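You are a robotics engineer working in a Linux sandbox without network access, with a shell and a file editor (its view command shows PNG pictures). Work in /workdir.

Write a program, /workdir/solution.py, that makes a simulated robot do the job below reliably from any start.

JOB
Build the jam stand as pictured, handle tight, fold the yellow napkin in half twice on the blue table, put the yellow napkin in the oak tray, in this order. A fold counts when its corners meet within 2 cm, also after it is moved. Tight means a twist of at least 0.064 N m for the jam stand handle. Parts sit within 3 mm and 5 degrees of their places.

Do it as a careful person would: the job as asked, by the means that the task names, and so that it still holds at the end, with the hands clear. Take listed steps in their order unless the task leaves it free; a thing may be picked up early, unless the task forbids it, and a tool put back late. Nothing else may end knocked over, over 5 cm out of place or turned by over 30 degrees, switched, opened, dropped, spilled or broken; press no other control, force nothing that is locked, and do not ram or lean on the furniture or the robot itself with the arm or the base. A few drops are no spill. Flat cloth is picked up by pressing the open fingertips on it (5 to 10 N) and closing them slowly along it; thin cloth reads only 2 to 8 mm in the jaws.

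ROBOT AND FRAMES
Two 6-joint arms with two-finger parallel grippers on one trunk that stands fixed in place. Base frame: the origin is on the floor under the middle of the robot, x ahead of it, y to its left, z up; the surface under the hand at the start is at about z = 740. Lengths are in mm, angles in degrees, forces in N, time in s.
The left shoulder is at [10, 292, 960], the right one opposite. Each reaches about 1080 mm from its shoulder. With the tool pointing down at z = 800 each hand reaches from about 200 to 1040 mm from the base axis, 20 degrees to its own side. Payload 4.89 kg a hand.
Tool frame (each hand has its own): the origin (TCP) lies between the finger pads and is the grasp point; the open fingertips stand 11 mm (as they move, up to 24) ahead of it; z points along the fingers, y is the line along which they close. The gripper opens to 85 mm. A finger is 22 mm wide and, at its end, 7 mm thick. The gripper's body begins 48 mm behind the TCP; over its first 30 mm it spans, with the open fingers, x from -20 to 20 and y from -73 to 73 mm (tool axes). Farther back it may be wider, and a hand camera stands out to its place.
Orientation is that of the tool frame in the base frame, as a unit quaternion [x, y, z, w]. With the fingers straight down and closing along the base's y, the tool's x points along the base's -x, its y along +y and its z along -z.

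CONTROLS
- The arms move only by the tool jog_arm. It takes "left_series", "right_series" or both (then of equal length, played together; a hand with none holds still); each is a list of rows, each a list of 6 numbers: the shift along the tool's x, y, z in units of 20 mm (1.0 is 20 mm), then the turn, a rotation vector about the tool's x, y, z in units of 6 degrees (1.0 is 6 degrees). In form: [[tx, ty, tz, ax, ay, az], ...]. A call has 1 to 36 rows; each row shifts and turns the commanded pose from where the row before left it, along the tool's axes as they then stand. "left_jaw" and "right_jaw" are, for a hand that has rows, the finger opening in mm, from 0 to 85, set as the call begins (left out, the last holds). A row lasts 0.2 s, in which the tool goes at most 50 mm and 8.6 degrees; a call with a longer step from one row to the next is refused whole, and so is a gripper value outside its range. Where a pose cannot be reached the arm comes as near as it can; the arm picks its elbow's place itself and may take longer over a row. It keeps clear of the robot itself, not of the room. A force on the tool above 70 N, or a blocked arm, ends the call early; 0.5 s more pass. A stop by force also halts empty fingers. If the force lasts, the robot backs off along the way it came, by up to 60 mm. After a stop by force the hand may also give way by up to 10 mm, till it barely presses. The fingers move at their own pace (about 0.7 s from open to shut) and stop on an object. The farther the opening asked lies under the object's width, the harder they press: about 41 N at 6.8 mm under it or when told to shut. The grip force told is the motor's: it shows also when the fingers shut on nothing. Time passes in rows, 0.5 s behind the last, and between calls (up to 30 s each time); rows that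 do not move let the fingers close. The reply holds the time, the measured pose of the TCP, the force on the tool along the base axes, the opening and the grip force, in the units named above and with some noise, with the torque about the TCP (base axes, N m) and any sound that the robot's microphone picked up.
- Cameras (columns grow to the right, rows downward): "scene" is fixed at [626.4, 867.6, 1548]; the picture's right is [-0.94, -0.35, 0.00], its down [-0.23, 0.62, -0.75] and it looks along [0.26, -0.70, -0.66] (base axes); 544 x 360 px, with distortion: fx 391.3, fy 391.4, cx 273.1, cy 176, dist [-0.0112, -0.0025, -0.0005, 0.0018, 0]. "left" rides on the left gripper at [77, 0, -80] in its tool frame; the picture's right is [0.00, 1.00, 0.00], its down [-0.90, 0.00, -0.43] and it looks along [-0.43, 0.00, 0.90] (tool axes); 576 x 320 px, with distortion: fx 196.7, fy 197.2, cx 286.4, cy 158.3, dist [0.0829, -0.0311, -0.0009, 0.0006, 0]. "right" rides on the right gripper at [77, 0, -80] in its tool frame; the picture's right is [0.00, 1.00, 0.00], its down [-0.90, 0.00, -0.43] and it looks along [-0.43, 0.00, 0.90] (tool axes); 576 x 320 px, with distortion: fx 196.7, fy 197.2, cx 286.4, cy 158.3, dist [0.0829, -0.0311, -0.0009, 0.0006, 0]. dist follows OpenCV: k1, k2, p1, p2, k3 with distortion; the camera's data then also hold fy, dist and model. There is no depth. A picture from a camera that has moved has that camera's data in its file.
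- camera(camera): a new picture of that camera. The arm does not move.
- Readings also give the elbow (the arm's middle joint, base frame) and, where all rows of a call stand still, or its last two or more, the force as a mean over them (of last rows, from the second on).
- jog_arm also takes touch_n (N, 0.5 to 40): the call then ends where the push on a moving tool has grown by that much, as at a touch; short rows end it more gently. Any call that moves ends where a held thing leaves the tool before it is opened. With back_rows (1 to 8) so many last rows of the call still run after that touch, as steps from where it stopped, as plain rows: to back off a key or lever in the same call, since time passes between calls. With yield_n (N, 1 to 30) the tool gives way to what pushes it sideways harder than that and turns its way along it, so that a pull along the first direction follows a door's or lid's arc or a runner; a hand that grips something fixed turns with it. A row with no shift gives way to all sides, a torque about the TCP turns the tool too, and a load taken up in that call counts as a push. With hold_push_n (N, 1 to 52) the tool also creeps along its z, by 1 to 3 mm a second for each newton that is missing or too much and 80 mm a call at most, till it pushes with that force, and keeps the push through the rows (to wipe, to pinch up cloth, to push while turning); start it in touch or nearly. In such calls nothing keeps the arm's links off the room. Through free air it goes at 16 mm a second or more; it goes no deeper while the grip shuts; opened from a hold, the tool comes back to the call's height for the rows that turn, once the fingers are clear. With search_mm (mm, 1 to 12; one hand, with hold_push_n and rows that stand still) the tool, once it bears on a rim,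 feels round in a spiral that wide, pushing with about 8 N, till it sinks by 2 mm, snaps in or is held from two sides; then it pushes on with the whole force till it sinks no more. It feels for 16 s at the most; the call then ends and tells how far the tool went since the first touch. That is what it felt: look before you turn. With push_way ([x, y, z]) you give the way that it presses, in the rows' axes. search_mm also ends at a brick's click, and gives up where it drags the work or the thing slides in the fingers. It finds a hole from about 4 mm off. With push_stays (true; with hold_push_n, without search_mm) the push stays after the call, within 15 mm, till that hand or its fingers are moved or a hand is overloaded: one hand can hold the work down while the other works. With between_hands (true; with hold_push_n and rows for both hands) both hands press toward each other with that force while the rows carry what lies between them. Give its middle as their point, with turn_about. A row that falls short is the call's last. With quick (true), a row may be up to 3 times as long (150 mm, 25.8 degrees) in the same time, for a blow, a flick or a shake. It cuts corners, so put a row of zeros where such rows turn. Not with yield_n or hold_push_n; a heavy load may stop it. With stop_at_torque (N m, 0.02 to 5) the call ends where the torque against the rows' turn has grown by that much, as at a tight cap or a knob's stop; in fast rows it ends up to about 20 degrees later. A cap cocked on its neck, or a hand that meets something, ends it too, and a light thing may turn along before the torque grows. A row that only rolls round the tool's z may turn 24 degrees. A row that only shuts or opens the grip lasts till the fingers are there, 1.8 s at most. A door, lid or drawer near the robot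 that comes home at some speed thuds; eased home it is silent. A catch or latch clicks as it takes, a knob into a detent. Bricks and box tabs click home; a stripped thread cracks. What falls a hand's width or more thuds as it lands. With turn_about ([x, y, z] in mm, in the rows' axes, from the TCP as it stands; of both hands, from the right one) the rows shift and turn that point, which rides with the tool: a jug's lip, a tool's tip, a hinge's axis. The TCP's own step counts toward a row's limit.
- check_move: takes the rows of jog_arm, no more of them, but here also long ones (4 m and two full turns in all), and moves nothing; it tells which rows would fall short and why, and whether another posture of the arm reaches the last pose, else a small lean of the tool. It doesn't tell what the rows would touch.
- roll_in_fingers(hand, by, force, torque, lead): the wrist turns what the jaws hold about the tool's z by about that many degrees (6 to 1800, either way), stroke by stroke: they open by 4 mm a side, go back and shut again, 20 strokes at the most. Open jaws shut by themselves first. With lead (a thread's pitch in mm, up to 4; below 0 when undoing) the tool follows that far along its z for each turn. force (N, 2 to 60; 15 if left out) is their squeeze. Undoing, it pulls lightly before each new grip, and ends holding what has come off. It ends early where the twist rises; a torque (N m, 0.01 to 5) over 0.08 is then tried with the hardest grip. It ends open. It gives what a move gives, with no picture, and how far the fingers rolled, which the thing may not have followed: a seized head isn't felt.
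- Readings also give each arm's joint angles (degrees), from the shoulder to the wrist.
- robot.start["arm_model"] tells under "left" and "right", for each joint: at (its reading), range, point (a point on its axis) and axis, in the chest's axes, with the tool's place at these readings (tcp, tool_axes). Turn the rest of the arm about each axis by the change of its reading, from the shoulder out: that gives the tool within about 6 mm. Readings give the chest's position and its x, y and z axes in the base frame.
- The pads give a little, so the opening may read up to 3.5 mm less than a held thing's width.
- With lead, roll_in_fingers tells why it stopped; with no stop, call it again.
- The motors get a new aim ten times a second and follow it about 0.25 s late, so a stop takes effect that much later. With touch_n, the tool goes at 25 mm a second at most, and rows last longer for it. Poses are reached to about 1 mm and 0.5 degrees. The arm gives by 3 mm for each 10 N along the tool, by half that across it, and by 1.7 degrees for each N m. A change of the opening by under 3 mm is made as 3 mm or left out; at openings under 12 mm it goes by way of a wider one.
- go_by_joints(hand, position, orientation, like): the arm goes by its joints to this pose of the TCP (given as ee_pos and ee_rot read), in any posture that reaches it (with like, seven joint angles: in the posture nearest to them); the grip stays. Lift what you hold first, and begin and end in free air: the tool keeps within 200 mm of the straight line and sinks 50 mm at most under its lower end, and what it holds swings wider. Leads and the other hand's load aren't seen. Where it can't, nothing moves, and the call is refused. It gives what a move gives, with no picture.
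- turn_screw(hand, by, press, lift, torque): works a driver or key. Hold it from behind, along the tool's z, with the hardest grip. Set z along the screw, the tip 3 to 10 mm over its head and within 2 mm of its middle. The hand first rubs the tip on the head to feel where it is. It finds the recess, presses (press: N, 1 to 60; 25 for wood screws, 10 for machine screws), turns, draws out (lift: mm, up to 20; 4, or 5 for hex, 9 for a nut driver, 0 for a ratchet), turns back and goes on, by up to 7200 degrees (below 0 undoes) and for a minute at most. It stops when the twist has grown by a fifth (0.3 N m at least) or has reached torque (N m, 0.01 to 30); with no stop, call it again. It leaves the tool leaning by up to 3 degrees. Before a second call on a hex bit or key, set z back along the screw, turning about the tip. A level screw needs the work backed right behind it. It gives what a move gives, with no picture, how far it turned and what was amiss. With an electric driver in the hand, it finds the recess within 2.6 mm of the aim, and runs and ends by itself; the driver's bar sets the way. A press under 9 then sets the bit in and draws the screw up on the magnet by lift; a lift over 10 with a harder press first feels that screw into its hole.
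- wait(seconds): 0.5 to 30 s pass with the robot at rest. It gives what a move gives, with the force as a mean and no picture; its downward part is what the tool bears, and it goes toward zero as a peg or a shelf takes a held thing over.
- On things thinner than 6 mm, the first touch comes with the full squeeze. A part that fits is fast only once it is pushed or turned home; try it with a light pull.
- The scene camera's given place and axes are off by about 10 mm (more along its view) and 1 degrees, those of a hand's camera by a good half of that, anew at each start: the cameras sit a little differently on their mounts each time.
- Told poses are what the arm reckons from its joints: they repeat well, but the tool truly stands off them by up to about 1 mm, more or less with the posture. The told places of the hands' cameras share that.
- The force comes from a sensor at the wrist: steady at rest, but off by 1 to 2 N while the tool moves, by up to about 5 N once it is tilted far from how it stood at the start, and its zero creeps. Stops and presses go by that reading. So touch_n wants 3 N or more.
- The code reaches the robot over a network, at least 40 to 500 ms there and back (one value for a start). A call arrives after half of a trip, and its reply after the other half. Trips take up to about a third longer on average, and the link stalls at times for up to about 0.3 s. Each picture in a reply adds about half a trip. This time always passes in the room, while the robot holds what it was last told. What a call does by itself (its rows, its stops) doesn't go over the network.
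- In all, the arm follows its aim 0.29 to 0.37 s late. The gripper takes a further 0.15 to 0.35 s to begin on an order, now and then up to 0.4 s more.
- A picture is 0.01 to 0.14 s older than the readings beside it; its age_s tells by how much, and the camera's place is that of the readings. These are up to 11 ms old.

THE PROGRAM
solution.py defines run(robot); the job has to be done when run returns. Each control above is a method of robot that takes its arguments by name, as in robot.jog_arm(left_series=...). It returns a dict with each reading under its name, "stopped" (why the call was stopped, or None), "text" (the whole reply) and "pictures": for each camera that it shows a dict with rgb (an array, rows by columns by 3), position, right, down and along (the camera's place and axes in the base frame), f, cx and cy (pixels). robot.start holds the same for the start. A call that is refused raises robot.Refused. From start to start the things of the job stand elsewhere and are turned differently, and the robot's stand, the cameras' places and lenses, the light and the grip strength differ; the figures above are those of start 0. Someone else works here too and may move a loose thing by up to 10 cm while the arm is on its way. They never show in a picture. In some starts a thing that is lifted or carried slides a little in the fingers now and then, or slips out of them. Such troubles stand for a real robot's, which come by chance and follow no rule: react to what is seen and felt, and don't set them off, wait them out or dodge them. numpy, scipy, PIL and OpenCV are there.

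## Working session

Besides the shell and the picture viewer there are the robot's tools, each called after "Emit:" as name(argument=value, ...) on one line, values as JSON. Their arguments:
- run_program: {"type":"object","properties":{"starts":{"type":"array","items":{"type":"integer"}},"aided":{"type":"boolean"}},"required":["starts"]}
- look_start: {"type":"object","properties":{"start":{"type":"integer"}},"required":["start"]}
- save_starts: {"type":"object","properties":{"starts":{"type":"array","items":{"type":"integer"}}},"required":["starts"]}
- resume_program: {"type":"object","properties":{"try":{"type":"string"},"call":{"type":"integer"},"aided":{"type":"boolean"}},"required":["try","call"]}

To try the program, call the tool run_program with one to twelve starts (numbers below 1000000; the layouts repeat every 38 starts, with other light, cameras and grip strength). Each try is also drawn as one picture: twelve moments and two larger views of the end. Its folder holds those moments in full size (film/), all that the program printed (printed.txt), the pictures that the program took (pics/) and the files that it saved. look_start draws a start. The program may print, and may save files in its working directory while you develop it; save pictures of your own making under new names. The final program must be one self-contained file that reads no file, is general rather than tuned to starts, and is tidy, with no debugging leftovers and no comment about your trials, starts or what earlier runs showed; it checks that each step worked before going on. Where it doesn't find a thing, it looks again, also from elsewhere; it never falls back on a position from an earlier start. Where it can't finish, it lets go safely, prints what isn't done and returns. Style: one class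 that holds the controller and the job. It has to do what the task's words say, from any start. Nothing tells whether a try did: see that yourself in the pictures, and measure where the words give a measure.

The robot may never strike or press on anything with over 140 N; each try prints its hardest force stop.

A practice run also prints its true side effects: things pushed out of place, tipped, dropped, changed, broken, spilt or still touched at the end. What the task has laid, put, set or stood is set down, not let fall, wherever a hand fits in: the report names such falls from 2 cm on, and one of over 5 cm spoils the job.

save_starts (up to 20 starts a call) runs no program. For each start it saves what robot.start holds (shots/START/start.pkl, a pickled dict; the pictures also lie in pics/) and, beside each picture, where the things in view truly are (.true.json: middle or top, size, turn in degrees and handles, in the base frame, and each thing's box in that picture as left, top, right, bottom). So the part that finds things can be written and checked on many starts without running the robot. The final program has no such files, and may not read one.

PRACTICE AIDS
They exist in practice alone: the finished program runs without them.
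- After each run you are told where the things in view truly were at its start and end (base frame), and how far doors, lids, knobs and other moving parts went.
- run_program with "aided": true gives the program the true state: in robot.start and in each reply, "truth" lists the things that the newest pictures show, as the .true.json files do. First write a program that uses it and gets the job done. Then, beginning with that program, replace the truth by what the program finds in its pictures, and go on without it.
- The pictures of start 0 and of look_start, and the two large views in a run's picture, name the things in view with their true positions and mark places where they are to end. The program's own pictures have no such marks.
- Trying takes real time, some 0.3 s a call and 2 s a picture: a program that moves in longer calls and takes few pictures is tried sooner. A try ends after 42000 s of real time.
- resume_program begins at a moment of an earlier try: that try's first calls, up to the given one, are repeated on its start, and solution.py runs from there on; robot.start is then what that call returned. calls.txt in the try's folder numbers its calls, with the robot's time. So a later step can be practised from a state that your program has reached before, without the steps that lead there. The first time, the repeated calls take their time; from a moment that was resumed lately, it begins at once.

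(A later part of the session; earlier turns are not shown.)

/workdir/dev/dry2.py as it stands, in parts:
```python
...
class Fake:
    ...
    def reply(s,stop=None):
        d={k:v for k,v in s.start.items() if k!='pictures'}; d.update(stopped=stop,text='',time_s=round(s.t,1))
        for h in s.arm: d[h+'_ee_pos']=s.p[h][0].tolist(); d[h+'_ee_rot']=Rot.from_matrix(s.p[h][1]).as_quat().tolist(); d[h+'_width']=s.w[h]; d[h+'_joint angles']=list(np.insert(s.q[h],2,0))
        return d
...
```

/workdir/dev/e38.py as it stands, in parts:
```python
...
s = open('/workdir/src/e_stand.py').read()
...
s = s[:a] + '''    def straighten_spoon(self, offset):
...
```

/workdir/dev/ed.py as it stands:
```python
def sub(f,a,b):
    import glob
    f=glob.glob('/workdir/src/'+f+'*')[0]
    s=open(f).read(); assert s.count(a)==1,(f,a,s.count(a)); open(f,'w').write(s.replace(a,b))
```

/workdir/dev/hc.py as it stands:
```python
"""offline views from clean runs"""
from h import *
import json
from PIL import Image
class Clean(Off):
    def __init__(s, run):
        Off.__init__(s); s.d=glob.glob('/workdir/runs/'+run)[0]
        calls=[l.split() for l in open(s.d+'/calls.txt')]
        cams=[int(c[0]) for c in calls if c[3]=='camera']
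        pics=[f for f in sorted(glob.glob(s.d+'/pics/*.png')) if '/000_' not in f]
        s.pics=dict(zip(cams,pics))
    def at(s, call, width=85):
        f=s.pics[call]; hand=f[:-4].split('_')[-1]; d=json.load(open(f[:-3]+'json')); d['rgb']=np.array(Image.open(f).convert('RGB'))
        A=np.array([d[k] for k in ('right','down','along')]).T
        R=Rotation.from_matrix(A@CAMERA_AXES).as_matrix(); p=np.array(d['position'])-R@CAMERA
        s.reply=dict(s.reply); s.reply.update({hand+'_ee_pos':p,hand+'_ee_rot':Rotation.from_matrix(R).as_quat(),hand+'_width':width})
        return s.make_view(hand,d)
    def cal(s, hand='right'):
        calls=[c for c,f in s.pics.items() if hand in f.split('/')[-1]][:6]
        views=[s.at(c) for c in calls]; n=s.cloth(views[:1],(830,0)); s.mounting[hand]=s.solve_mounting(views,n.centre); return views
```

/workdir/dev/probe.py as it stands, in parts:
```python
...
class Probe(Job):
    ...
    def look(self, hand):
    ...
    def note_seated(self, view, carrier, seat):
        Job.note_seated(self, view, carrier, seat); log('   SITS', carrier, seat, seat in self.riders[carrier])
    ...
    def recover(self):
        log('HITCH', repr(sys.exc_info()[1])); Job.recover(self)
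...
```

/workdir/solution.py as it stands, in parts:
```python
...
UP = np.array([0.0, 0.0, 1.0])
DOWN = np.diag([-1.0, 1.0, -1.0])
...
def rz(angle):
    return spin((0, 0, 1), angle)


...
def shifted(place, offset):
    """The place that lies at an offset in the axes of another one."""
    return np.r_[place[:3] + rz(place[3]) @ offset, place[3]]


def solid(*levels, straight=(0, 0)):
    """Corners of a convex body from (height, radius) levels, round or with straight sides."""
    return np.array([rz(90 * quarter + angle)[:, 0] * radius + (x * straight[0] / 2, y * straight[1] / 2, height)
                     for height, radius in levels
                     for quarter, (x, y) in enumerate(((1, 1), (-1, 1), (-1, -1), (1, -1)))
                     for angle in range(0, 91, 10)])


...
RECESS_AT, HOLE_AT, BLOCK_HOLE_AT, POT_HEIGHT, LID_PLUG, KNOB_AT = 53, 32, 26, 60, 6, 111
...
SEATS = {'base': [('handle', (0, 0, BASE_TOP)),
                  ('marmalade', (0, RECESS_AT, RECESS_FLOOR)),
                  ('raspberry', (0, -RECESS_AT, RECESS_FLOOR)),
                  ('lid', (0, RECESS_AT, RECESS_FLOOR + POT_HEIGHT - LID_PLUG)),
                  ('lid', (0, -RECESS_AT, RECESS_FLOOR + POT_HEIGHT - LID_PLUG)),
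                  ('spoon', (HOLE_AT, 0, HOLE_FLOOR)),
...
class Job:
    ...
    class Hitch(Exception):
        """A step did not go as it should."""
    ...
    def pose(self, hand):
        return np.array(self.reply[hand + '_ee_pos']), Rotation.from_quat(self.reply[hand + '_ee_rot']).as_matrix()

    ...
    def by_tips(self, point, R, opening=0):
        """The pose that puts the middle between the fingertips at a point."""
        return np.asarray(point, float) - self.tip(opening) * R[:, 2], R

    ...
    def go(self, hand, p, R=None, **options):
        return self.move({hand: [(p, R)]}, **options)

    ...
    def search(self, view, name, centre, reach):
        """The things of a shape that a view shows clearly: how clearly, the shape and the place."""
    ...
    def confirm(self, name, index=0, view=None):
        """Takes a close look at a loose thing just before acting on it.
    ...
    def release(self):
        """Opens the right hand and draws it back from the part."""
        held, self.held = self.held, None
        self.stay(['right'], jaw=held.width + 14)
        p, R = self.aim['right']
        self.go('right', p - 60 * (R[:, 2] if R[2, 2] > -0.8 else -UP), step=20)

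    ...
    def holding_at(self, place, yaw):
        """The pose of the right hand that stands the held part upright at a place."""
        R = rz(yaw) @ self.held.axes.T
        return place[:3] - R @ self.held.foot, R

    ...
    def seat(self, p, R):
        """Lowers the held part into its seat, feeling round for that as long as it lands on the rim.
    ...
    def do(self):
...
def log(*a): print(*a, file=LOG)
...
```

```bash
cd /workdir; grep -n "fit_part\|TOUCH\|SITS\|HITCH\|FIT" runs/054_start3059/log.txt | cut -c1-200 | sed -n 1,175p
```

```text
19:   FIT handle [ 684.6 -306.6  762.    -2.7] moved [-0.7  2.6 -0.   0. ] sight 1.00 match 0.25 off [-315.4  -51.6] yaw 76.3 z [728.0, 774.0] tilt 87
20:   SITS base ('handle', (0, 0, 22)) False
31:   FIT lying handle [ 999.5 -255.3  740.   -84.5] moved [-0.3 -1.2  0.   0.8] sight 1.00 match 0.73 off [-0.5 -0.3] yaw -5.5 z [728.0, 774.0] tilt 87
39:   FIT base [ 683.6 -309.4  740.    -2.8] moved [-1.7 -0.2  0.  -0.1] sight 0.28 match 0.89 off [-1.4  0.6] yaw 0.2 z [740.0, 771.0] tilt 0
42:   TOUCH -0.3
45:   TOUCH 3.7
48:   TOUCH 4.1
51:   TOUCH 8.9
54:   TOUCH 6.9
57:   TOUCH 6.9
60:   TOUCH 3.5
73:   FIT base [ 681.7 -308.1  740.    -3.3] moved [ 0.1  0.4  0.  -0. ] sight 0.87 match 1.00 off [-0.3  0.9] yaw -0.3 z [740.0, 771.0] tilt 0
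90:54 R 200.7 travel<take_standing<fit_part [808.5, -199.9, 855.9] F [0.26, 0.15, 0.19] w 72.0 0.0  
91:55 LOOK right confirm<take_standing<fit_part
92:   FIT marmalade [ 807.9 -200.2  740.     0. ] moved [-0.4 -0.6  0.   0. ] sight 0.92 match 0.94 off [-0.1  0.8] yaw -8.0 z [740.0, 800.0] tilt 0
93:56 R 204.7 come_down<take_standing<fit_part [807.6, -200.4, 797.2] F [0.3, 0.6, 0.6] w 72.0 0.1  
94:57 R 206.7 grip<take_standing<fit_part [807.7, -200.5, 797.4] F [0.21, 0.33, 0.76] w 55.4 36.2  
95:58 R 208.3 take_standing<fit_part [807.7, -200.4, 819.3] F [0.0, 0.6, -2.1] w 55.4 37.0  
96:59 R 212.4 travel<bring<fit_part [685.3, -255.8, 841.4] F [0.12, 0.61, -1.63] w 54.4 33.7  
97:60 LOOK right confirm<bring<fit_part
98:   FIT base [ 681.8 -308.7  740.    -3.2] moved [-0.3 -0.   0.   0.1] sight 0.44 match 0.99 off [-0.2  0.3] yaw -0.2 z [740.0, 771.0] tilt 0
99:61 R 214.4 touch_down<seat<fit_part [685.4, -255.5, 827.5] F [-0.4, 0.4, -1.7] w 54.4 33.6  
100:62 R 216.2 touch_down<seat<fit_part [685.4, -255.1, 823.1] F [-0.2, 0.4, -1.5] w 54.4 34.2 stopped in row 5 (right hand): the force on the tool changed by as much as was asked; the commanded pose 
101:   TOUCH 12.7
102:63 R 217.7 touch_down<seat<fit_part [684.7, -257.9, 825.7] F [0.1, 0.8, -1.4] w 54.4 33.6  
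103:64 R 219.1 touch_down<seat<fit_part [684.4, -257.9, 824.8] F [0.0, 0.4, -1.8] w 54.4 34.6 stopped in row 4 (right hand): the force on the tool changed by as much as was asked; the commanded pose n
104:   TOUCH 14.4
105:65 R 220.5 touch_down<seat<fit_part [685.1, -256.1, 826.7] F [0.1, 0.1, -1.8] w 54.4 34.3  
106:66 R 222.1 touch_down<seat<fit_part [685.4, -255.7, 823.7] F [0.0, 0.6, -1.5] w 54.4 34.3 stopped in row 5 (right hand): the force on the tool changed by as much as was asked; the commanded pose n
107:   TOUCH 13.3
108:67 R 223.5 touch_down<seat<fit_part [684.1, -255.6, 827.1] F [0.0, 0.4, -1.9] w 54.4 34.3  
109:68 R 225.3 touch_down<seat<fit_part [684.7, -256.0, 823.1] F [0.0, 1.3, -1.2] w 54.4 34.1 stopped in row 5 (right hand): the force on the tool changed by as much as was asked; the commanded pose n
110:   TOUCH 12.7
111:69 R 226.8 touch_down<seat<fit_part [685.2, -255.2, 827.1] F [-0.4, 0.4, -2.1] w 54.4 34.1  
112:70 R 228.5 touch_down<seat<fit_part [685.5, -254.9, 823.3] F [0.0, 0.1, -1.7] w 54.4 34.1 stopped in row 5 (right hand): the force on the tool changed by as much as was asked; the commanded pose n
113:   TOUCH 12.9
114:71 R 230.0 touch_down<seat<fit_part [687.1, -256.6, 827.0] F [-0.2, 0.7, -1.6] w 54.4 33.9  
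115:72 R 231.6 touch_down<seat<fit_part [685.8, -256.6, 824.3] F [-0.3, 1.4, -1.2] w 54.4 34.3 stopped in row 5 (right hand): the force on the tool changed by as much as was asked; the commanded pose 
116:   TOUCH 13.9
117:73 R 233.0 touch_down<seat<fit_part [685.1, -254.8, 826.9] F [0.1, 0.4, -1.6] w 54.4 34.4  
118:74 R 235.5 touch_down<seat<fit_part [685.1, -254.5, 815.8] F [-0.1, -0.3, 0.7] w 54.4 34.2 stopped in row 9 (right hand): the force on the tool changed by as much as was asked; the commanded pose 
119:   TOUCH 5.4
120:75 R 237.4 release<fit_part [685.1, -254.5, 815.8] F [-0.01, 0.2, 0.39] w 70.6 0.1  
121:76 R 239.2 release<fit_part [684.9, -254.5, 876.3] F [0.0, 0.4, -0.3] w 70.6 0.0  
122:77 LOOK right fit_part
123:   FIT marmalade [ 684.2 -255.1  753.    -3.3] moved [-0.7  0.6  0.  -0. ] sight 1.00 match 1.00 off [-0.8 -0.1] yaw 25.7 z [753.0, 813.0] tilt 0
124:   SITS base ('marmalade', (0, 53, 13)) True
132:80 R 248.3 travel<take_standing<fit_part [791.6, -281.3, 856.9] F [0.29, 0.37, 0.21] w 72.4 0.1  
133:81 LOOK right confirm<take_standing<fit_part
134:   FIT raspberry [ 791.  -281.4  740.    -0. ] moved [-0.2 -0.1  0.  -0. ] sight 1.00 match 0.80 off [-1.   0.6] yaw 11.0 z [740.0, 800.0] tilt 0
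135:82 R 252.3 come_down<take_standing<fit_part [791.1, -281.4, 797.5] F [0.2, 0.1, 0.3] w 72.4 0.1  
136:83 R 254.3 grip<take_standing<fit_part [791.1, -281.4, 797.7] F [-0.01, 0.13, 0.46] w 56.2 36.5  
137:84 R 256.0 take_standing<fit_part [790.8, -281.1, 818.9] F [0.0, 0.6, -1.9] w 56.2 36.4  
138:85 R 262.2 travel<bring<fit_part [679.3, -362.2, 842.0] F [0.34, 0.32, -1.87] w 56.2 37.1  
139:86 LOOK right confirm<bring<fit_part
140:   FIT base [ 681. -309.  740.   -3.] moved [-0.5  0.1  0.   0. ] sight 0.46 match 0.96 off [-1. -0.] yaw 0.0 z [740.0, 771.0] tilt 0
141:87 R 264.2 touch_down<seat<fit_part [678.8, -361.9, 827.5] F [-0.2, 0.7, -1.3] w 56.2 36.8  
142:88 R 267.3 touch_down<seat<fit_part [678.7, -362.6, 810.8] F [0.0, 0.6, 1.2] w 56.2 36.5 stopped in row 12 (right hand): the force on the tool changed by as much as was asked; the commanded pose n
143:   TOUCH 0.1
144:89 R 269.3 release<fit_part [678.7, -362.6, 810.9] F [0.11, 0.55, 0.2] w 69.8 0.1  
145:90 R 271.2 release<fit_part [678.5, -362.4, 871.1] F [0.1, 0.4, -0.2] w 69.8 0.0  
146:91 LOOK right fit_part
147:   FIT raspberry [ 677.8 -362.   753.    -3. ] moved [-0.7  0.   0.   0. ] sight 1.00 match 0.73 off [-1.2  0. ] yaw -34.0 z [753.0, 813.0] tilt 0
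148:   SITS base ('raspberry', (0, -53, 13)) True
155:94 R 280.8 travel<take_standing<fit_part [895.6, -359.3, 839.9] F [0.29, 0.58, 0.15] w 35.3 0.0  
156:95 LOOK right confirm<take_standing<fit_part
157:   FIT lid [ 895.8 -358.7  740.     0. ] moved [ 0.4  0.2 -0.  -0. ] sight 1.00 match 1.00 off [-0.2  0.3] yaw 2.0 z [740.0, 769.0] tilt 0
158:96 R 284.8 come_down<take_standing<fit_part [895.9, -358.0, 779.0] F [-0.1, 0.8, 0.4] w 35.3 0.2  
159:97 R 286.9 grip<take_standing<fit_part [896.0, -358.0, 779.1] F [-0.16, 0.48, 0.32] w 17.3 35.0  
160:98 R 288.5 take_standing<fit_part [896.1, -357.7, 801.5] F [0.0, 0.4, -0.4] w 17.3 34.8  
161:99 R 293.8 travel<bring<fit_part [683.6, -256.4, 873.4] F [-0.05, 0.54, -0.12] w 17.3 35.3  
162:100 LOOK right confirm<bring<fit_part
163:   FIT base [ 681.3 -309.4  740.    -2.9] moved [ 0.1 -0.3  0.   0.1] sight 0.45 match 1.00 off [-0.7 -0.4] yaw 0.1 z [740.0, 771.0] tilt 0
164:101 R 295.8 touch_down<seat<fit_part [683.9, -255.7, 859.8] F [0.0, 0.6, 0.1] w 17.3 35.5  
165:102 R 298.4 touch_down<seat<fit_part [684.3, -255.4, 846.5] F [0.4, 0.2, 1.6] w 17.3 35.0 stopped in row 10 (right hand): the force on the tool changed by as much as was asked; the commanded pose 
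166:   TOUCH 0.4
167:103 R 300.3 release<fit_part [684.5, -255.4, 846.6] F [-0.04, 0.18, 0.37] w 32.0 0.1  
168:104 R 302.1 release<fit_part [684.4, -255.6, 906.7] F [-0.1, 0.5, -0.2] w 32.0 0.1  
169:105 LOOK right fit_part
170:   FIT lid [ 683.6 -256.1  807.    -2.9] moved [-0.4  0.2 -0.   0. ] sight 0.90 match 1.00 off [-0.4 -0.1] yaw 46.1 z [807.0, 836.0] tilt 0
171:   SITS base ('lid', (0, 53, 67)) True
177:108 R 313.0 travel<take_standing<fit_part [897.0, -192.2, 838.8] F [0.08, 0.49, 0.3] w 35.6 0.0  
178:109 LOOK right confirm<take_standing<fit_part
179:   FIT lid [ 898.8 -193.2  740.    -0. ] moved [ 0.4 -0.5 -0.  -0. ] sight 0.97 match 1.00 off [-0.2 -0.2] yaw 7.0 z [740.0, 769.0] tilt 0
180:110 R 317.0 come_down<take_standing<fit_part [898.7, -193.7, 779.3] F [-0.3, -0.1, 0.5] w 35.6 0.1  
181:111 R 319.0 grip<take_standing<fit_part [898.7, -193.8, 779.2] F [-0.07, 0.29, 0.55] w 17.6 32.4  
182:112 R 320.6 take_standing<fit_part [899.0, -193.8, 801.6] F [-0.1, 0.3, -0.5] w 17.6 32.0  
183:113 R 326.7 travel<bring<fit_part [678.4, -362.6, 873.1] F [-0.32, 0.46, 0.04] w 17.6 31.7  
184:114 LOOK right confirm<bring<fit_part
185:   FIT base [ 681.1 -308.7  740.    -3.1] moved [-0.2  0.5  0.  -0.2] sight 0.46 match 1.00 off [-0.9  0.3] yaw -0.1 z [740.0, 771.0] tilt 0
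186:115 R 328.7 touch_down<seat<fit_part [678.2, -362.7, 860.1] F [-0.1, 0.5, 0.2] w 17.6 31.5  
187:116 R 331.4 touch_down<seat<fit_part [678.7, -362.7, 846.3] F [-0.1, 0.0, 0.7] w 17.6 31.7 stopped in row 10 (right hand): the force on the tool changed by as much as was asked; the commanded pose
188:   TOUCH 0.1
189:117 R 333.2 release<fit_part [678.7, -362.7, 846.3] F [-0.08, 0.28, 0.51] w 32.0 0.0  
190:118 R 335.0 release<fit_part [678.3, -363.7, 906.2] F [-0.2, 0.3, -0.2] w 32.0 0.1  
191:119 LOOK right fit_part
192:   FIT lid [ 678.  -361.7  807.    -3. ] moved [-0.4  0.2 -0.   0. ] sight 0.88 match 1.00 off [-1.   0.3] yaw -39.0 z [807.0, 836.0] tilt 0
193:   SITS base ('lid', (0, -53, 67)) True
198:122 R 344.3 travel<stance<fit_part [844.9, -443.4, 892.1] F [0.13, 0.49, 0.16] w 85.3 0.1  
199:123 LOOK right stance<fit_part
200:   FIT block [ 793.3 -445.3  740.    -0.3] moved [0.9 0.7 0.  0.3] sight 0.74 match 1.00 off [-0.7 -0.3] yaw -0.3 z [740.0, 762.0] tilt 0
202:124 R 348.3 travel<take_standing<fit_part [767.8, -445.3, 912.3] F [-0.21, 0.35, 0.05] w 40.3 0.1  
203:125 LOOK right confirm<take_standing<fit_part
204:   FIT block [ 793.5 -445.3  740.    -0.2] moved [ 0.2 -0.1  0.   0.1] sight 0.70 match 0.88 off [-0.5 -0.3] yaw -0.2 z [740.0, 762.0] tilt 0
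205:126 R 352.3 come_down<take_standing<fit_part [767.6, -445.7, 851.6] F [0.0, 0.4, 0.7] w 40.3 0.0  
206:127 R 354.3 grip<take_standing<fit_part [767.6, -445.7, 851.8] F [0.06, 0.54, 0.82] w 23.8 35.9  
207:128 R 356.0 take_standing<fit_part [767.5, -445.9, 873.9] F [-0.2, 0.0, 0.0] w 22.3 31.4  
208:129 R 360.3 travel<bring<fit_part [713.2, -310.5, 888.7] F [-0.15, 0.4, 0.37] w 22.3 31.8  
209:130 LOOK right confirm<bring<fit_part
210:   FIT base [ 681.2 -308.9  740.    -2.9] moved [-0.   0.   0.   0.1] sight 0.43 match 1.00 off [-0.8  0.1] yaw 0.1 z [740.0, 771.0] tilt 0
211:131 R 362.3 touch_down<seat<fit_part [712.9, -310.5, 875.9] F [-0.1, 0.5, 0.4] w 22.3 31.9  
212:132 R 366.4 touch_down<seat<fit_part [713.4, -310.7, 850.7] F [-0.3, 0.5, 1.1] w 22.3 31.3 stopped in row 16 (right hand): the force on the tool changed by as much as was asked; the commanded pose
213:   TOUCH -1.1
214:133 R 368.4 release<fit_part [713.4, -310.7, 850.7] F [-0.11, 0.42, 0.46] w 38.2 0.1  
215:134 R 370.3 release<fit_part [713.2, -310.7, 910.9] F [0.0, 0.2, 0.2] w 38.2 0.0  
216:135 LOOK right fit_part
217:   FIT spoon [ 713.1 -310.6  746.    -2.9] moved [ 0.  0.  0. -0.] sight 0.00 match 0.00 off [0.1 0.4] yaw 18.1 z [746.0, 862.0] tilt 0
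218:   SITS base ('spoon', (32, 0, 6)) False
221:   FIT spoon [ 709.7 -310.5  746.    -6.9] moved [-3.5  0.1 -0.  -4. ] sight 1.00 match 0.71 off [-3.3  0.5] yaw 14.1 z [746.0, 862.0] tilt 0
222:   SITS base ('spoon', (32, 0, 6)) True
225:138 R 378.0 travel<stance<fit_part [897.3, -444.0, 891.9] F [0.01, 0.16, 0.3] w 85.3 0.1  
226:139 LOOK right stance<fit_part
227:   FIT block [ 793.3 -445.5  740.    -0.4] moved [0.8 0.1 0.  0. ] sight 0.55 match 1.00 off [-0.7 -0.5] yaw -0.4 z [740.0, 762.0] tilt 0
229:140 R 381.8 travel<take_standing<fit_part [819.4, -445.6, 912.0] F [-0.08, 0.47, 0.04] w 40.0 0.1  
230:141 LOOK right confirm<take_standing<fit_part
231:   FIT block [ 793.2 -445.5  740.    -0.3] moved [-0.1  0.   0.   0.1] sight 0.88 match 0.99 off [-0.8 -0.5] yaw -0.3 z [740.0, 762.0] tilt 0
232:142 R 385.8 come_down<take_standing<fit_part [819.5, -445.7, 852.4] F [-0.1, 0.2, 0.5] w 40.0 0.1  
233:143 R 387.9 grip<take_standing<fit_part [819.5, -445.6, 852.6] F [-0.22, 0.37, 0.64] w 23.8 33.5  
234:144 R 389.5 take_standing<fit_part [819.5, -445.8, 874.4] F [0.1, 0.5, -0.2] w 23.8 33.1  
235:145 R 396.9 travel<bring<fit_part [649.8, -307.0, 889.6] F [0.13, 0.4, 0.03] w 23.8 33.1  
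236:146 LOOK right confirm<bring<fit_part
237:   FIT base [ 681.4 -309.1  740.    -2.9] moved [ 0.3 -0.1 -0.   0. ] sight 0.48 match 1.00 off [-0.6 -0.1] yaw 0.1 z [740.0, 771.0] tilt 0
238:147 R 398.9 touch_down<seat<fit_part [649.9, -308.1, 876.2] F [-0.2, 0.4, 0.4] w 23.8 33.1  
239:148 R 402.6 touch_down<seat<fit_part [649.6, -308.1, 852.6] F [-0.4, 0.4, 0.7] w 23.8 32.8 stopped in row 15 (right hand): the force on the tool changed by as much as was asked; the commanded pose
240:   TOUCH 0.0
241:149 R 404.4 release<fit_part [649.6, -308.1, 852.5] F [-0.44, 0.35, 0.59] w 38.2 0.0  
242:150 R 406.2 release<fit_part [649.0, -308.0, 912.4] F [-0.1, 0.3, -0.2] w 38.2 0.0  
243:151 LOOK right fit_part
244:   FIT spoon [ 648.4 -307.5  746.    -3.2] moved [-0.9 -0.1  0.  -0.2] sight 0.76 match 0.86 off [-0.6  0.5] yaw -0.2 z [746.0, 862.0] tilt 0
245:   SITS base ('spoon', (-32, 0, 6)) True
252:   FIT base [ 681.5 -309.   740.    -2.9] moved [ 0.2  0.  -0.   0. ] sight 0.31 match 0.97 off [-0.5  0. ] yaw 0.1 z [740.0, 771.0] tilt 0
262:   FIT base [ 681.6 -309.1  740.    -3. ] moved [ 0.2 -0.  -0.  -0. ] sight 0.29 match 1.00 off [-0.4 -0.1] yaw 0.0 z [740.0, 771.0] tilt 0
266:   FIT base [ 681.  -309.   740.    -2.8] moved [-0.5  0.1  0.   0.1] sight 0.41 match 1.00 off [-1.  0.] yaw 0.2 z [740.0, 771.0] tilt 0
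```

```bash
cd /workdir && for d in runs/*/; do if [ -f $d/log.txt ] && ! grep -q "inject\|INJECT\|class Inj" $d/solution.py; then grep -H "HITCH" $d/log.txt; fi; done | sed 's#runs/##; s#//log.txt##' | cut -c1-170 | grep -i "slip\|left the\|leaves\|no longer in\|held" | head -60; echo; ls runs | cut -c1-3 | uniq -c | tr '\n' ' '; echo; head -30 dev/inj8.py
```

```text
019_start38:HITCH Hitch('stopped in row 7 (right hand): the held thing left the tool; the commanded pose is now the measured one')
019_start41:HITCH Hitch('stopped in row 6 (right hand): the held thing left the tool; the commanded pose is now the measured one')
019_start45:HITCH Hitch('stopped in row 4 (right hand): the held thing left the tool; the commanded pose is now the measured one')
021_start54:HITCH Hitch('the spoon has slipped out')
021_start57:HITCH Hitch('stopped in row 5 (right hand): the held thing left the tool; the commanded pose is now the measured one')
021_start61:HITCH Hitch('stopped in row 23 (right hand): the held thing left the tool; the commanded pose is now the measured one')
023_start20:HITCH Hitch('stopped in row 6 (left hand): the held thing left the tool; the commanded pose is now the measured one')
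033_start2011:HITCH Hitch('stopped in row 27 (right hand): the held thing left the tool; the commanded pose is now the measured one')
034_start2016:HITCH Hitch('stopped in row 18 (right hand): the held thing left the tool; the commanded pose is now the measured one')
034_start2017:HITCH Hitch('stopped in row 5 (right hand): the held thing left the tool; the commanded pose is now the measured one')
034_start2017:HITCH Hitch('stopped in row 10 (right hand): the held thing left the tool; the commanded pose is now the measured one')
034_start2021:HITCH Hitch('stopped in row 5 (right hand): the held thing left the tool; the commanded pose is now the measured one')
034_start2022:HITCH Hitch('stopped in row 12 (right hand): the held thing left the tool; the commanded pose is now the measured one')
038_start3009:HITCH Hitch('stopped in row 4 (right hand): the held thing left the tool; the commanded pose is now the measured one')

      1 003       1 004       1 005       4 006       8 007       6 008      12 009      12 010      12 011       1 012       1 013       1 014      12 015       6 016      10 017      12 018      12 019      12 020      12 021      12 022      12 023       4 025       1 026       1 027       1 028      12 029      12 030      12 031      12 032      12 033      12 034       1 035       1 036      12 037      12 038       8 039      12 040      12 041      12 042       1 043       1 044       1 045       1 046      12 047      10 048       8 049       6 050      12 051      10 052      12 053       1 054 
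# dev only: stand only; one spoon is let fall at a random row of its carry
class Inj(Probe):
    drop_in = None
    def grip(self, name, *a):
        Probe.grip(self, name, *a)
        self.drop_in = None
        if name in self.drops and self.rng.random() < (1 if self.seen.get(name) else 0.5):
            self.drops.remove(name); self.drop_in = int(self.rng.integers(5, 27)); log('INJECT drop', name, 'after rows', self.drop_in)
        self.seen[name] = 1
    def jog(self, rows, jaw, **o):
        if self.held and self.drop_in is not None and 'right' in rows and 'touch_n' not in o:
            if len(rows['right']) >= self.drop_in or len(rows['right']) > 12:
                k, self.drop_in = min(self.drop_in, len(rows['right'])), None
                Probe.jog(self, {'right': rows['right'][:k]}, jaw, **o)
                Probe.jog(self, {'right': [STILL] * 2}, self.held.width + 9)
                Probe.jog(self, {'right': [STILL] * 2}, max(self.held.width - 11, 0))
                raise self.Hitch('injected drop')
            self.drop_in -= len(rows['right'])
        return Probe.jog(self, rows, jaw, **o)
    def fold_once(self): raise KeyboardInterrupt
def run(robot):
    j = Inj(robot); j.rng = np.random.default_rng(int(abs(sum(robot.start['right_ee_pos'])) * 10) + int(robot.start['pictures']['scene']['rgb'].sum() % 1000))
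    j.drops = ['spoon']; j.seen = {}
    try: j.do()
    except KeyboardInterrupt: print('stand done')
    except Exception: log('FAILED', traceback.format_exc()); print(traceback.format_exc()[-600:])
    log('END', j.reply['time_s'])
```

```bash
cd /workdir && for r in 019_start38 019_start41 019_start45 021_start54 021_start57 021_start61 033_start2011 034_start2016 034_start2017 034_start2021 034_start2022 038_start3009; do echo "== $r"; grep -v "FIT\|LOOK\|  AT\|STANCE" runs/$r/log.txt | grep -B3 "HITCH.*\(left the tool\|slipped\)" | cut -c1-150; done
```

```text
== 019_start38
166 R 404.8 take_standing<fit_round [828.8, -197.2, 797.8] F [0.2, 0.1, 0.2] w 72.0 0.1  
167 R 406.8 grip<take_standing<fit_round [828.6, -197.2, 797.9] F [-0.4, -0.02, 0.6] w 56.0 36.1  
168 R 409.1 travel<bring<fit_round [811.8, -201.4, 953.7] F [0.2, 0.2, -0.2] w 45.1 0.1 stopped in row 7 (right hand): the held thing left the tool; t
HITCH Hitch('stopped in row 7 (right hand): the held thing left the tool; the commanded pose is now the measured one')
== 019_start41
120 R 308.3 take_standing<fit_round [803.6, -329.1, 797.8] F [-0.4, -0.3, 0.0] w 72.0 0.0  
121 R 310.3 grip<take_standing<fit_round [803.6, -329.0, 798.0] F [-0.54, -0.17, 0.07] w 55.6 38.0  
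122 R 312.3 travel<bring<fit_round [803.4, -329.3, 940.9] F [-0.5, -0.3, -0.9] w 44.8 0.0 stopped in row 6 (right hand): the held thing left the tool;
HITCH Hitch('stopped in row 6 (right hand): the held thing left the tool; the commanded pose is now the measured one')
== 019_start45
20 R 39.3 grip<take_lying<stand_handle [1001.0, -248.3, 767.4] F [-0.58, -0.05, 0.43] w 10.0 40.9  
21 R 41.2 take_lying<stand_handle [991.9, -264.5, 835.5] F [-0.1, 0.6, -0.7] w 10.0 40.5  
22 R 42.7 travel<bring<stand_handle [976.0, -265.1, 894.7] F [0.0, -0.4, -0.9] w 0.0 30.3 stopped in row 4 (right hand): the held thing left the tool;
HITCH Hitch('stopped in row 4 (right hand): the held thing left the tool; the commanded pose is now the measured one')
== 021_start54
   TOUCH 14.8
129 R 327.4 touch_down<seat<fit_part [715.1, -276.0, 870.2] F [0.2, 0.0, -1.0] w 22.0 34.2  
130 R 328.9 touch_down<seat<fit_part [715.3, -275.9, 867.0] F [0.2, -0.1, -0.4] w 10.4 0.0 stopped in row 5 (right hand): the force on the tool change
HITCH Hitch('the spoon has slipped out')
== 021_start57
19 R 46.0 take_lying<stand_handle [998.4, -270.5, 767.7] F [-2.2, 0.5, 1.0] w 20.5 0.1 stopped in row 14 (right hand): the force on the tool changed b
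20 R 48.1 grip<take_lying<stand_handle [998.4, -270.5, 767.7] F [-2.28, 0.23, 0.58] w 9.6 35.5  
21 R 50.0 take_lying<stand_handle [993.3, -283.4, 815.8] F [-1.9, 0.3, -0.3] w 0.0 26.9 stopped in row 5 (right hand): the held thing left the tool; t
HITCH Hitch('stopped in row 5 (right hand): the held thing left the tool; the commanded pose is now the measured one')
== 021_start61
123 R 331.6 take_standing<fit_part [949.0, -438.6, 852.7] F [0.6, 0.8, 0.8] w 40.0 0.2  
124 R 333.6 grip<take_standing<fit_part [948.9, -438.5, 852.8] F [0.63, 0.64, 0.91] w 23.6 40.0  
125 R 340.1 travel<bring<fit_part [652.3, -301.2, 890.9] F [0.4, 0.2, 0.3] w 13.3 0.2 stopped in row 23 (right hand): the held thing left the tool; th
HITCH Hitch('stopped in row 23 (right hand): the held thing left the tool; the commanded pose is now the measured one')
== 033_start2011
135 R 388.6 grip<take_standing<fit_part [875.0, -435.6, 852.4] F [0.26, 0.32, 0.34] w 23.6 37.9  
136 R 390.3 take_standing<fit_part [874.7, -435.6, 874.5] F [-0.5, 0.1, -0.5] w 23.6 37.9  
137 R 397.8 travel<bring<fit_part [655.5, -273.0, 890.9] F [0.88, 0.1, -0.87] w 12.8 0.0 stopped in row 27 (right hand): the held thing left the tool;
HITCH Hitch('stopped in row 27 (right hand): the held thing left the tool; the commanded pose is now the measured one')
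== 034_start2016
144 R 395.1 grip<take_standing<fit_part [808.9, -424.0, 852.9] F [-0.21, -0.14, 1.41] w 23.6 40.8  
145 R 396.7 take_standing<fit_part [808.8, -424.0, 874.9] F [-0.3, 0.2, 0.2] w 23.6 40.6  
146 R 402.3 travel<bring<fit_part [646.9, -276.6, 1006.3] F [-0.4, -0.3, 0.2] w 12.8 0.0 stopped in row 18 (right hand): the held thing left the tool;
HITCH Hitch('stopped in row 18 (right hand): the held thing left the tool; the commanded pose is now the measured one')
== 034_start2017
63 R 217.6 grip<take_standing<fit_part [804.1, -327.9, 797.0] F [-0.86, 0.05, 1.22] w 56.2 35.5  
64 R 219.2 take_standing<fit_part [804.1, -327.9, 818.9] F [0.1, -0.1, -1.8] w 56.2 34.9  
65 R 220.9 travel<bring<fit_part [778.8, -341.1, 842.7] F [0.2, 0.1, 0.8] w 45.2 0.0 stopped in row 5 (right hand): the held thing left the tool; the 
HITCH Hitch('stopped in row 5 (right hand): the held thing left the tool; the commanded pose is now the measured one')
--
76 R 247.4 grip<take_standing<fit_part [814.8, -334.1, 797.5] F [-0.39, -0.2, 0.62] w 55.8 36.4  
77 R 249.1 take_standing<fit_part [814.2, -333.9, 818.9] F [-0.4, -0.2, -2.2] w 55.8 35.4  
78 R 251.7 travel<bring<fit_part [743.3, -359.8, 843.5] F [0.1, -0.1, 0.3] w 45.2 0.0 stopped in row 10 (right hand): the held thing left the tool; th
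HITCH Hitch('stopped in row 10 (right hand): the held thing left the tool; the commanded pose is now the measured one')
== 034_start2021
20 R 49.5 grip<take_lying<stand_handle [1001.7, -249.2, 767.5] F [-1.14, 0.02, -0.77] w 9.7 34.3  
21 R 51.3 take_lying<stand_handle [994.8, -261.4, 815.4] F [-1.4, 0.4, -2.5] w 9.7 34.6  
22 R 53.3 travel<bring<stand_handle [962.3, -234.7, 842.5] F [-1.0, 0.2, -0.7] w 0.0 25.4 stopped in row 5 (right hand): the held thing left the tool;
HITCH Hitch('stopped in row 5 (right hand): the held thing left the tool; the commanded pose is now the measured one')
== 034_start2022
101 R 303.1 grip<take_standing<fit_part [942.7, -408.2, 778.9] F [0.31, 0.03, 0.46] w 17.6 36.2  
102 R 304.8 take_standing<fit_part [942.9, -408.2, 801.1] F [0.1, -0.3, -0.2] w 17.6 35.7  
103 R 308.9 travel<bring<fit_part [812.5, -399.6, 933.3] F [0.2, -0.4, 0.0] w 6.4 0.1 stopped in row 12 (right hand): the held thing left the tool; th
HITCH Hitch('stopped in row 12 (right hand): the held thing left the tool; the commanded pose is now the measured one')
== 038_start3009
54 R 196.3 come_down<take_standing<fit_part [867.1, -184.7, 797.2] F [0.3, 0.6, 0.1] w 72.0 0.2  
55 R 198.3 grip<take_standing<fit_part [867.0, -184.7, 797.4] F [-0.28, 0.31, 0.09] w 55.6 44.1  
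56 R 200.3 take_standing<fit_part [866.8, -184.9, 821.2] F [0.1, -0.2, 0.8] w 44.7 0.1 stopped in row 4 (right hand): the held thing left the tool; th
HITCH Hitch('stopped in row 4 (right hand): the held thing left the tool; the commanded pose is now the measured one')
```

```bash
cd /workdir && cat > dev/w54.py <<'E'
# widths during carries: changes of the opening while a part is held
import glob,re,collections
cnt=collections.Counter(); ev=[]
for d in sorted(glob.glob('/workdir/runs/0*')):
    try: L=open(d+'/log.txt').read().split('\n'); s=open(d+'/solution.py').read()
    except: continue
    if 'class Inj' in s or int(d.split('/')[-1][:3])<17: continue
    w0=None
    for l in L:
        m=re.match(r'(\d+) R ([\d.]+) (\S+) .* w ([\d.]+) ([\d.]+) (.*)',l)
        if not m: continue
        who,w=m[3],float(m[4])
        if who.startswith('grip<'):
            w0=w; kind='spoon' if 22<w<27 else 'lid' if 16<w<19 else 'pot' if w>50 else 'handle/lying'; cnt[kind]+=1; seq=[w]; c0=m[1]
        elif w0 is not None:
            if who.startswith(('release','withdraw')):
                if max(seq)-min(seq)>0.9: ev.append((kind,d.split('/')[-1],c0,[x for i,x in enumerate(seq) if i==0 or x!=seq[i-1]]))
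                w0=None
            else: seq.append(w)
print(cnt)
for e in sorted(ev): print(e)
E
python dev/w54.py
```

```text
Counter({'pot': 156, 'lid': 129, 'spoon': 128, 'handle/lying': 99})
('handle/lying', '021_start57', '20', [9.6, 0.0])
('handle/lying', '034_start2021', '20', [9.7, 0.0])
('lid', '034_start2022', '101', [17.6, 6.4])
('pot', '034_start2017', '63', [56.2, 45.2])
('pot', '034_start2017', '76', [55.8, 45.2])
('pot', '038_start3009', '55', [55.6, 44.7])
('pot', '054_start3059', '57', [55.4, 54.4])
('spoon', '021_start54', '112', [23.6, 22.4, 22.0, 10.4])
('spoon', '021_start57', '126', [23.7, 22.7, 22.4])
('spoon', '021_start61', '124', [23.6, 13.3])
('spoon', '033_start2010', '141', [23.6, 22.4])
('spoon', '033_start2011', '109', [23.6, 24.8, 22.3])
('spoon', '033_start2011', '135', [23.6, 12.8])
('spoon', '034_start2016', '144', [23.6, 12.8])
('spoon', '038_start3011', '105', [23.4, 22.4])
('spoon', '054_start3059', '127', [23.8, 22.3])
```

```bash
cd /workdir && ls dev | tr '\n' ' '; cat dev/h.py; cat dev/ed.py; cat dev/build.sh; grep -l "arm_model" dev/*.py; grep -n "def fit_part" -A34 src/e_stand.py | tail -12
```

```text
_e.py _t.py base.py build.sh col.py crop.py dry.py dry2.py e1.py e10.py e11.py e12.py e2.py e3.py e36.py e37.py e38.py e39.py e4.py e40.py e5.py e6.py e60.py e61.py e62.py e63.py e7.py e8.py e9.py ed.py eq.py f1.pkl fix.pkl h.py hc.py inj1.py inj2.py inj3.py inj4.py inj5.py inj6.py inj7.py inj8.py jam6.py kin.py lg.sh m6.py mont.py mounts.pkl nap10.py nap11.py nap12.py nap13.py nap14.py nap6.py nap7.py nap8.py nap9.py pk2.py pokes.py probe.py r.sh reach.py res.sh sheet.py show.sh sp1.py tr1.py v1.py v10.py v11.py v12.py v13.py v14.py v15.py v16.py v17.py v18.py v19.py v2.py v20.py v21.py v22.py v23.py v24.py v25.py v26.py v27.py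 v28.py v29.py v3.py v30.py v31.py v32.py v33.py v34.py v35.py v36.py v37.py v38.py v39.py v4.py v40.py v41.py v42.py v43.py v44.py v45.py v46.py v47.py v48.py v49.py v5.py v50.py v51.py v52.py v53.py v54.py v55.py v56.py v57.py v58.py v6.py v7.py v8.py v9.py var.json vars.py vis.py vis2.py w54.py which.py x1.py x2.py x3.py x4.py x5.py x6.py x7.py x8.py x9a.py x9b.py x9c.py xs.sh xs2.sh xs3.sh xs4.sh """offline harness"""
import sys, pickle, glob, numpy as np, os
sys.path.insert(0,'/workdir/dev')
np.set_printoptions(precision=2, suppress=True, linewidth=200)
src=''.join(open(f).read() for f in sorted(glob.glob(os.environ.get('SRC','/workdir/src')+'/[a-y]_*.py')))
exec(compile(src,'job','exec'), globals())
FIX=pickle.load(open('/workdir/dev/fix.pkl','rb'))
class _R:
    start=pickle.load(open('/workdir/shots/0/start.pkl','rb'))
class Off(Job):
    def __init__(s): Job.__init__(s,_R)
    def load(s,f):
        d=pickle.load(open(f,'rb')); h=os.path.basename(f).split('_')[1]; s.reply=d['reply']
        for k,v in d.get('state',{}).items(): s.loose.update(v) if k=='loose' else setattr(s,k,v)
        v=s.make_view(h,d); v.truth=d.get('truth') or []; v.reply=d['reply']; return v
def job(s):
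    j=Off(); j.mounting={h:FIX[s,h] for h in HANDS}; j.load(f'/workdir/runs/017_start{s}/p01_right_cal.pkl'); j.load(f'/workdir/runs/017_start{s}/p09_left_cal.pkl'); return j
NAMES = dict(base='jam stand base', block='spoon block', lid='jam pot lid', marmalade='marmalade pot', raspberry='raspberry jam pot', handle='jam stand handle', tray='napkin tray', spoon='jam spoon')
NAMES.update({'lying ' + k: v for k, v in NAMES.items()})
def true(T,k):
    out=[]
    for t in T:
        if t['name']==NAMES[k]:
            if k.startswith('lying')!=(t.get('tilt',0)>45): continue
            c=t.get('centre',t.get('top')); z=740 if k=='tray' or k.startswith('lying') else t['foot_top_z'][0]
            out.append(np.r_[c[:2],z,t['yaw']+90])
    return out
def draw(j,v,items,scale=3):
    im=cv2.resize(v.rgb.astype(np.uint8),None,fx=scale,fy=scale,interpolation=cv2.INTER_CUBIC)
    for n,p in items:
        for u in j.project(v,j.outline(v,j.placed(SHAPES[n].bodies,p))[0]): cv2.circle(im,tuple(int(x) for x in (u+.5)*scale),1,(0,255,0),-1)
    cs,_=cv2.findContours(np.uint8(~v.free),0,1); cv2.drawContours(im,[c*scale for c in cs],-1,(255,0,255),1)
    return im
def sub(f,a,b):
    import glob
    f=glob.glob('/workdir/src/'+f+'*')[0]
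    s=open(f).read(); assert s.count(a)==1,(f,a,s.count(a)); open(f,'w').write(s.replace(a,b))
#!/bin/bash
cd /workdir
if [ "$1" = final ]; then cat src/*.py > solution.py; else cat src/[a-y]_*.py dev/probe.py > solution.py; fi
python -m py_compile solution.py && wc -l solution.py
dev/kin.py
311-            if self.take_lying(name):
312-                self.put_aside([rz(yaw) @ self.held.axes.T for yaw in (0, -25, 25)])
313-            return
314-        self.seat(*self.bring(offset, yaw, (DEPTHS[name] + 22) * UP))
315-        self.release()
316-        self.last_set = name, offset
317-        self.note_seated(self.look('right'), 'base', self.last_set)
318-
319-    def straighten_spoon(self, offset):
320-        """Turns a seated spoon in its hole until its bowl is in line with the base.
321-
322-        The bowl is taken by its faces, at its very top, where the shut fingers can pass the knob of the handle.
```

```bash
cd /workdir/dev && cat > e64.py <<'E'
from ed import sub
sub('a_', "RECESS_AT, HOLE_AT, BLOCK_HOLE_AT, POT_HEIGHT, LID_PLUG, KNOB_AT = 53, 32, 26, 60, 6, 111",
          "RECESS_AT, HOLE_AT, BLOCK_HOLE_AT, POT_HEIGHT, LID_HEIGHT, LID_PLUG, KNOB_AT = 53, 32, 26, 60, 29, 6, 111")
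sub('a_', "solid((0, 9), (27, 9), (29, 6))]", "solid((0, 9), (27, 9), (LID_HEIGHT, 6))]")
sub('e_', """        self.release()
        self.last_set = name, offset
        self.note_seated(self.look('right'), 'base', self.last_set)
""", """        self.release()
        if name == 'lid':
            self.check_lid(offset, yaw)
        self.last_set = name, offset
        self.note_seated(self.look('right'), 'base', self.last_set)

    def check_lid(self, offset, yaw):
        \"\"\"Presses the shut fingertips on the knob of a lid, and feels by its height that the lid is right down.\"\"\"
        base = self.loose['base'][0]
        p, R = self.by_tips(shifted(base, offset)[:3] + LID_HEIGHT * UP, rz(base[3] + yaw) @ DOWN)
        self.go('right', p + 14 * UP, R, jaw=0, pause=4)
        self.go('right', p - 5 * UP, R, step=2, touch_n=5)
        gap = self.pose('right')[0][2] - p[2]
        self.go('right', p + 46 * UP, jaw=32, pause=3)
        if gap > 2:
            raise self.Hitch('a lid sits crooked on its pot')
""")
E
python e64.py && cat > mk53.py <<'E'
from hc import *
c=Clean('053_start3059'); c.cal()
v=c.at(95); base=c.search(v,'base',(700,-310),200); print(base)
c.riders['base']=list(SEATS['base'][:4])
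base=c.search(v,'base',(700,-310),200)[0][2]; block=c.search(v,'block',(800,-440),200)[0][2]; print(base,block)
c.at(97,35); pR=c.pose('right'); print(pR)
st=dict(mounting=c.mounting, blue=c.blue, base=base, block=block, R=pR[1], start={k:v for k,v in c.robot.start.items() if k!='pictures'})
pickle.dump(st,open('/workdir/dev/st53.pkl','wb'))
import base64
open('/workdir/dev/res53.py','w').write('''
import base64
ST = pickle.loads(base64.b64decode(%r))
class Res(Probe):
    def fold_once(self): raise KeyboardInterrupt
    def calibrate(self, hand): pass
    def show(self):
        self.look('right')
        for t in self.truth:
            if t['name'] in ('jam pot lid', 'raspberry jam pot') and t['centre'][1] < -330: log('      TRUE', t['name'], t['centre'], t.get('foot_top_z'), t.get('tilt'), t['yaw'])
    def touch_down(self, *a):
        r = Probe.touch_down(self, *a)
        if self.held.name == 'lid': self.show()
        return r
    def check_lid(self, *a):
        self.show()
        try: Probe.check_lid(self, *a)
        finally: self.show()
class Shim:
    def __init__(s, r):
        s.r = r; s.start = dict(ST['start']); s.start.update({k: v for k, v in r.start.items() if 'joint angles' not in k})
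    def __getattr__(s, k): return getattr(s.r, k)
def run(robot):
    j = Res(Shim(robot)); j.reply = robot.start
    j.mounting, j.blue, j.tight = ST['mounting'], ST['blue'], True
    j.loose['base'], j.loose['block'] = [ST['base']], [ST['block']]
    j.riders['base'] = list(SEATS['base'][:4])
    j.held = SimpleNamespace(name='lid', foot=np.array([0, 0, 39.]), axes=DOWN, width=17.6, source='lid', taken=(np.array([898.7, -193.5, 779]), ST['R']))
    offset = SEATS['base'][4][1]
    try:
        try:
            base = j.confirm('base'); j.show()
            j.seat(*j.holding_at(shifted(base, offset), base[3] + 90))
            j.release(); j.check_lid(offset, 90)
            j.last_set = 'lid', offset
            j.note_seated(j.look('right'), 'base', j.last_set)
        except j.Hitch: j.recover()
        j.do()
    except KeyboardInterrupt: print('stand done')
    except Exception: log('FAILED', traceback.format_exc()); print(traceback.format_exc()[-600:])
    log('END', j.reply['time_s'])
''' % base64.b64encode(pickle.dumps(st)).decode())
E
python mk53.py && cd .. && cat src/[a-y]_*.py dev/probe.py dev/res53.py > solution.py && python -m py_compile solution.py
```

```text
[]
[ 684.51 -308.33  740.     -2.93] [ 792.41 -445.55  740.     -0.27]
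(array([ 898.01, -192.32,  839.12]), array([[-0.71, -0.7 , -0.  ],
       [-0.7 ,  0.71, -0.  ],
       [ 0.  ,  0.  , -1.  ]]))
```

Emit:
resume_program(try="053_start3059", call=101, aided=true)

```text
start 3059: the program ran to its end; ended at 483 s after 86 calls; force stops 0; side effects: none; picture: runs/055_start3059/film.png
truly, at the start (base frame, mm): jam stand base middle [685.0, -310.0, 755.0], turned -93.0 degrees; marmalade pot middle [808.0, -201.0, 770.0], turned -82.0 degrees; jam pot lid middle [899.0, -193.0, 754.0], turned -97.0 degrees; raspberry jam pot middle [792.0, -282.0, 770.0], turned -101.0 degrees; jam pot lid middle [896.0, -359.0, 754.0], turned -92.0 degrees; jam spoon middle [768.0, -445.0, 804.0], turned -90.0 degrees; jam spoon middle [820.0, -445.0, 804.0], turned -90.0 degrees; jam stand handle middle [1000.0, -255.0, 751.0], turned -169.0 degrees; yellow napkin middle [835.0, 25.0, 741.0], its own corners [[637.0, 177.0, 741.0], [679.0, -172.0, 741.0], [1034.0, -129.0, 741.0], [991.0, 221.0, 741.0]], 99% lying open; blue table top [960.0, 20.0, 740.0], turned -90.0 degrees; napkin tray top [800.0, 400.0, 745.0], turned -114.0 degrees; oak tray middle [800.0, 400.0, 757.0], turned -114.0 degrees; spoon block middle [794.0, -445.0, 751.0], turned -90.0 degrees
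truly, at the end (base frame, mm): jam stand base middle [685.0, -309.0, 755.0], turned -93.0 degrees; marmalade pot middle [688.0, -256.0, 783.0], turned -120.0 degrees; jam pot lid middle [681.0, -362.0, 821.0], turned -49.0 degrees; raspberry jam pot middle [681.0, -363.0, 783.0], turned -58.0 degrees; jam pot lid middle [687.0, -257.0, 821.0], turned -140.0 degrees; jam spoon middle [716.0, -311.0, 804.0], turned -93.0 degrees; jam spoon middle [652.0, -307.0, 804.0], turned -93.0 degrees; jam stand handle middle [685.0, -309.0, 820.0], turned -36.0 degrees; yellow napkin middle [835.0, 25.0, 741.0], its own corners [[637.0, 177.0, 741.0], [679.0, -172.0, 741.0], [1034.0, -129.0, 741.0], [991.0, 221.0, 741.0]], 99% lying open; blue table top [960.0, 20.0, 740.0], turned -90.0 degrees; napkin tray top [800.0, 400.0, 745.0], turned -114.0 degrees; spoon block middle [794.0, -445.0, 751.0], turned -90.0 degrees; oak tray middle [800.0, 400.0, 757.0], turned -114.0 degrees
stand done
```

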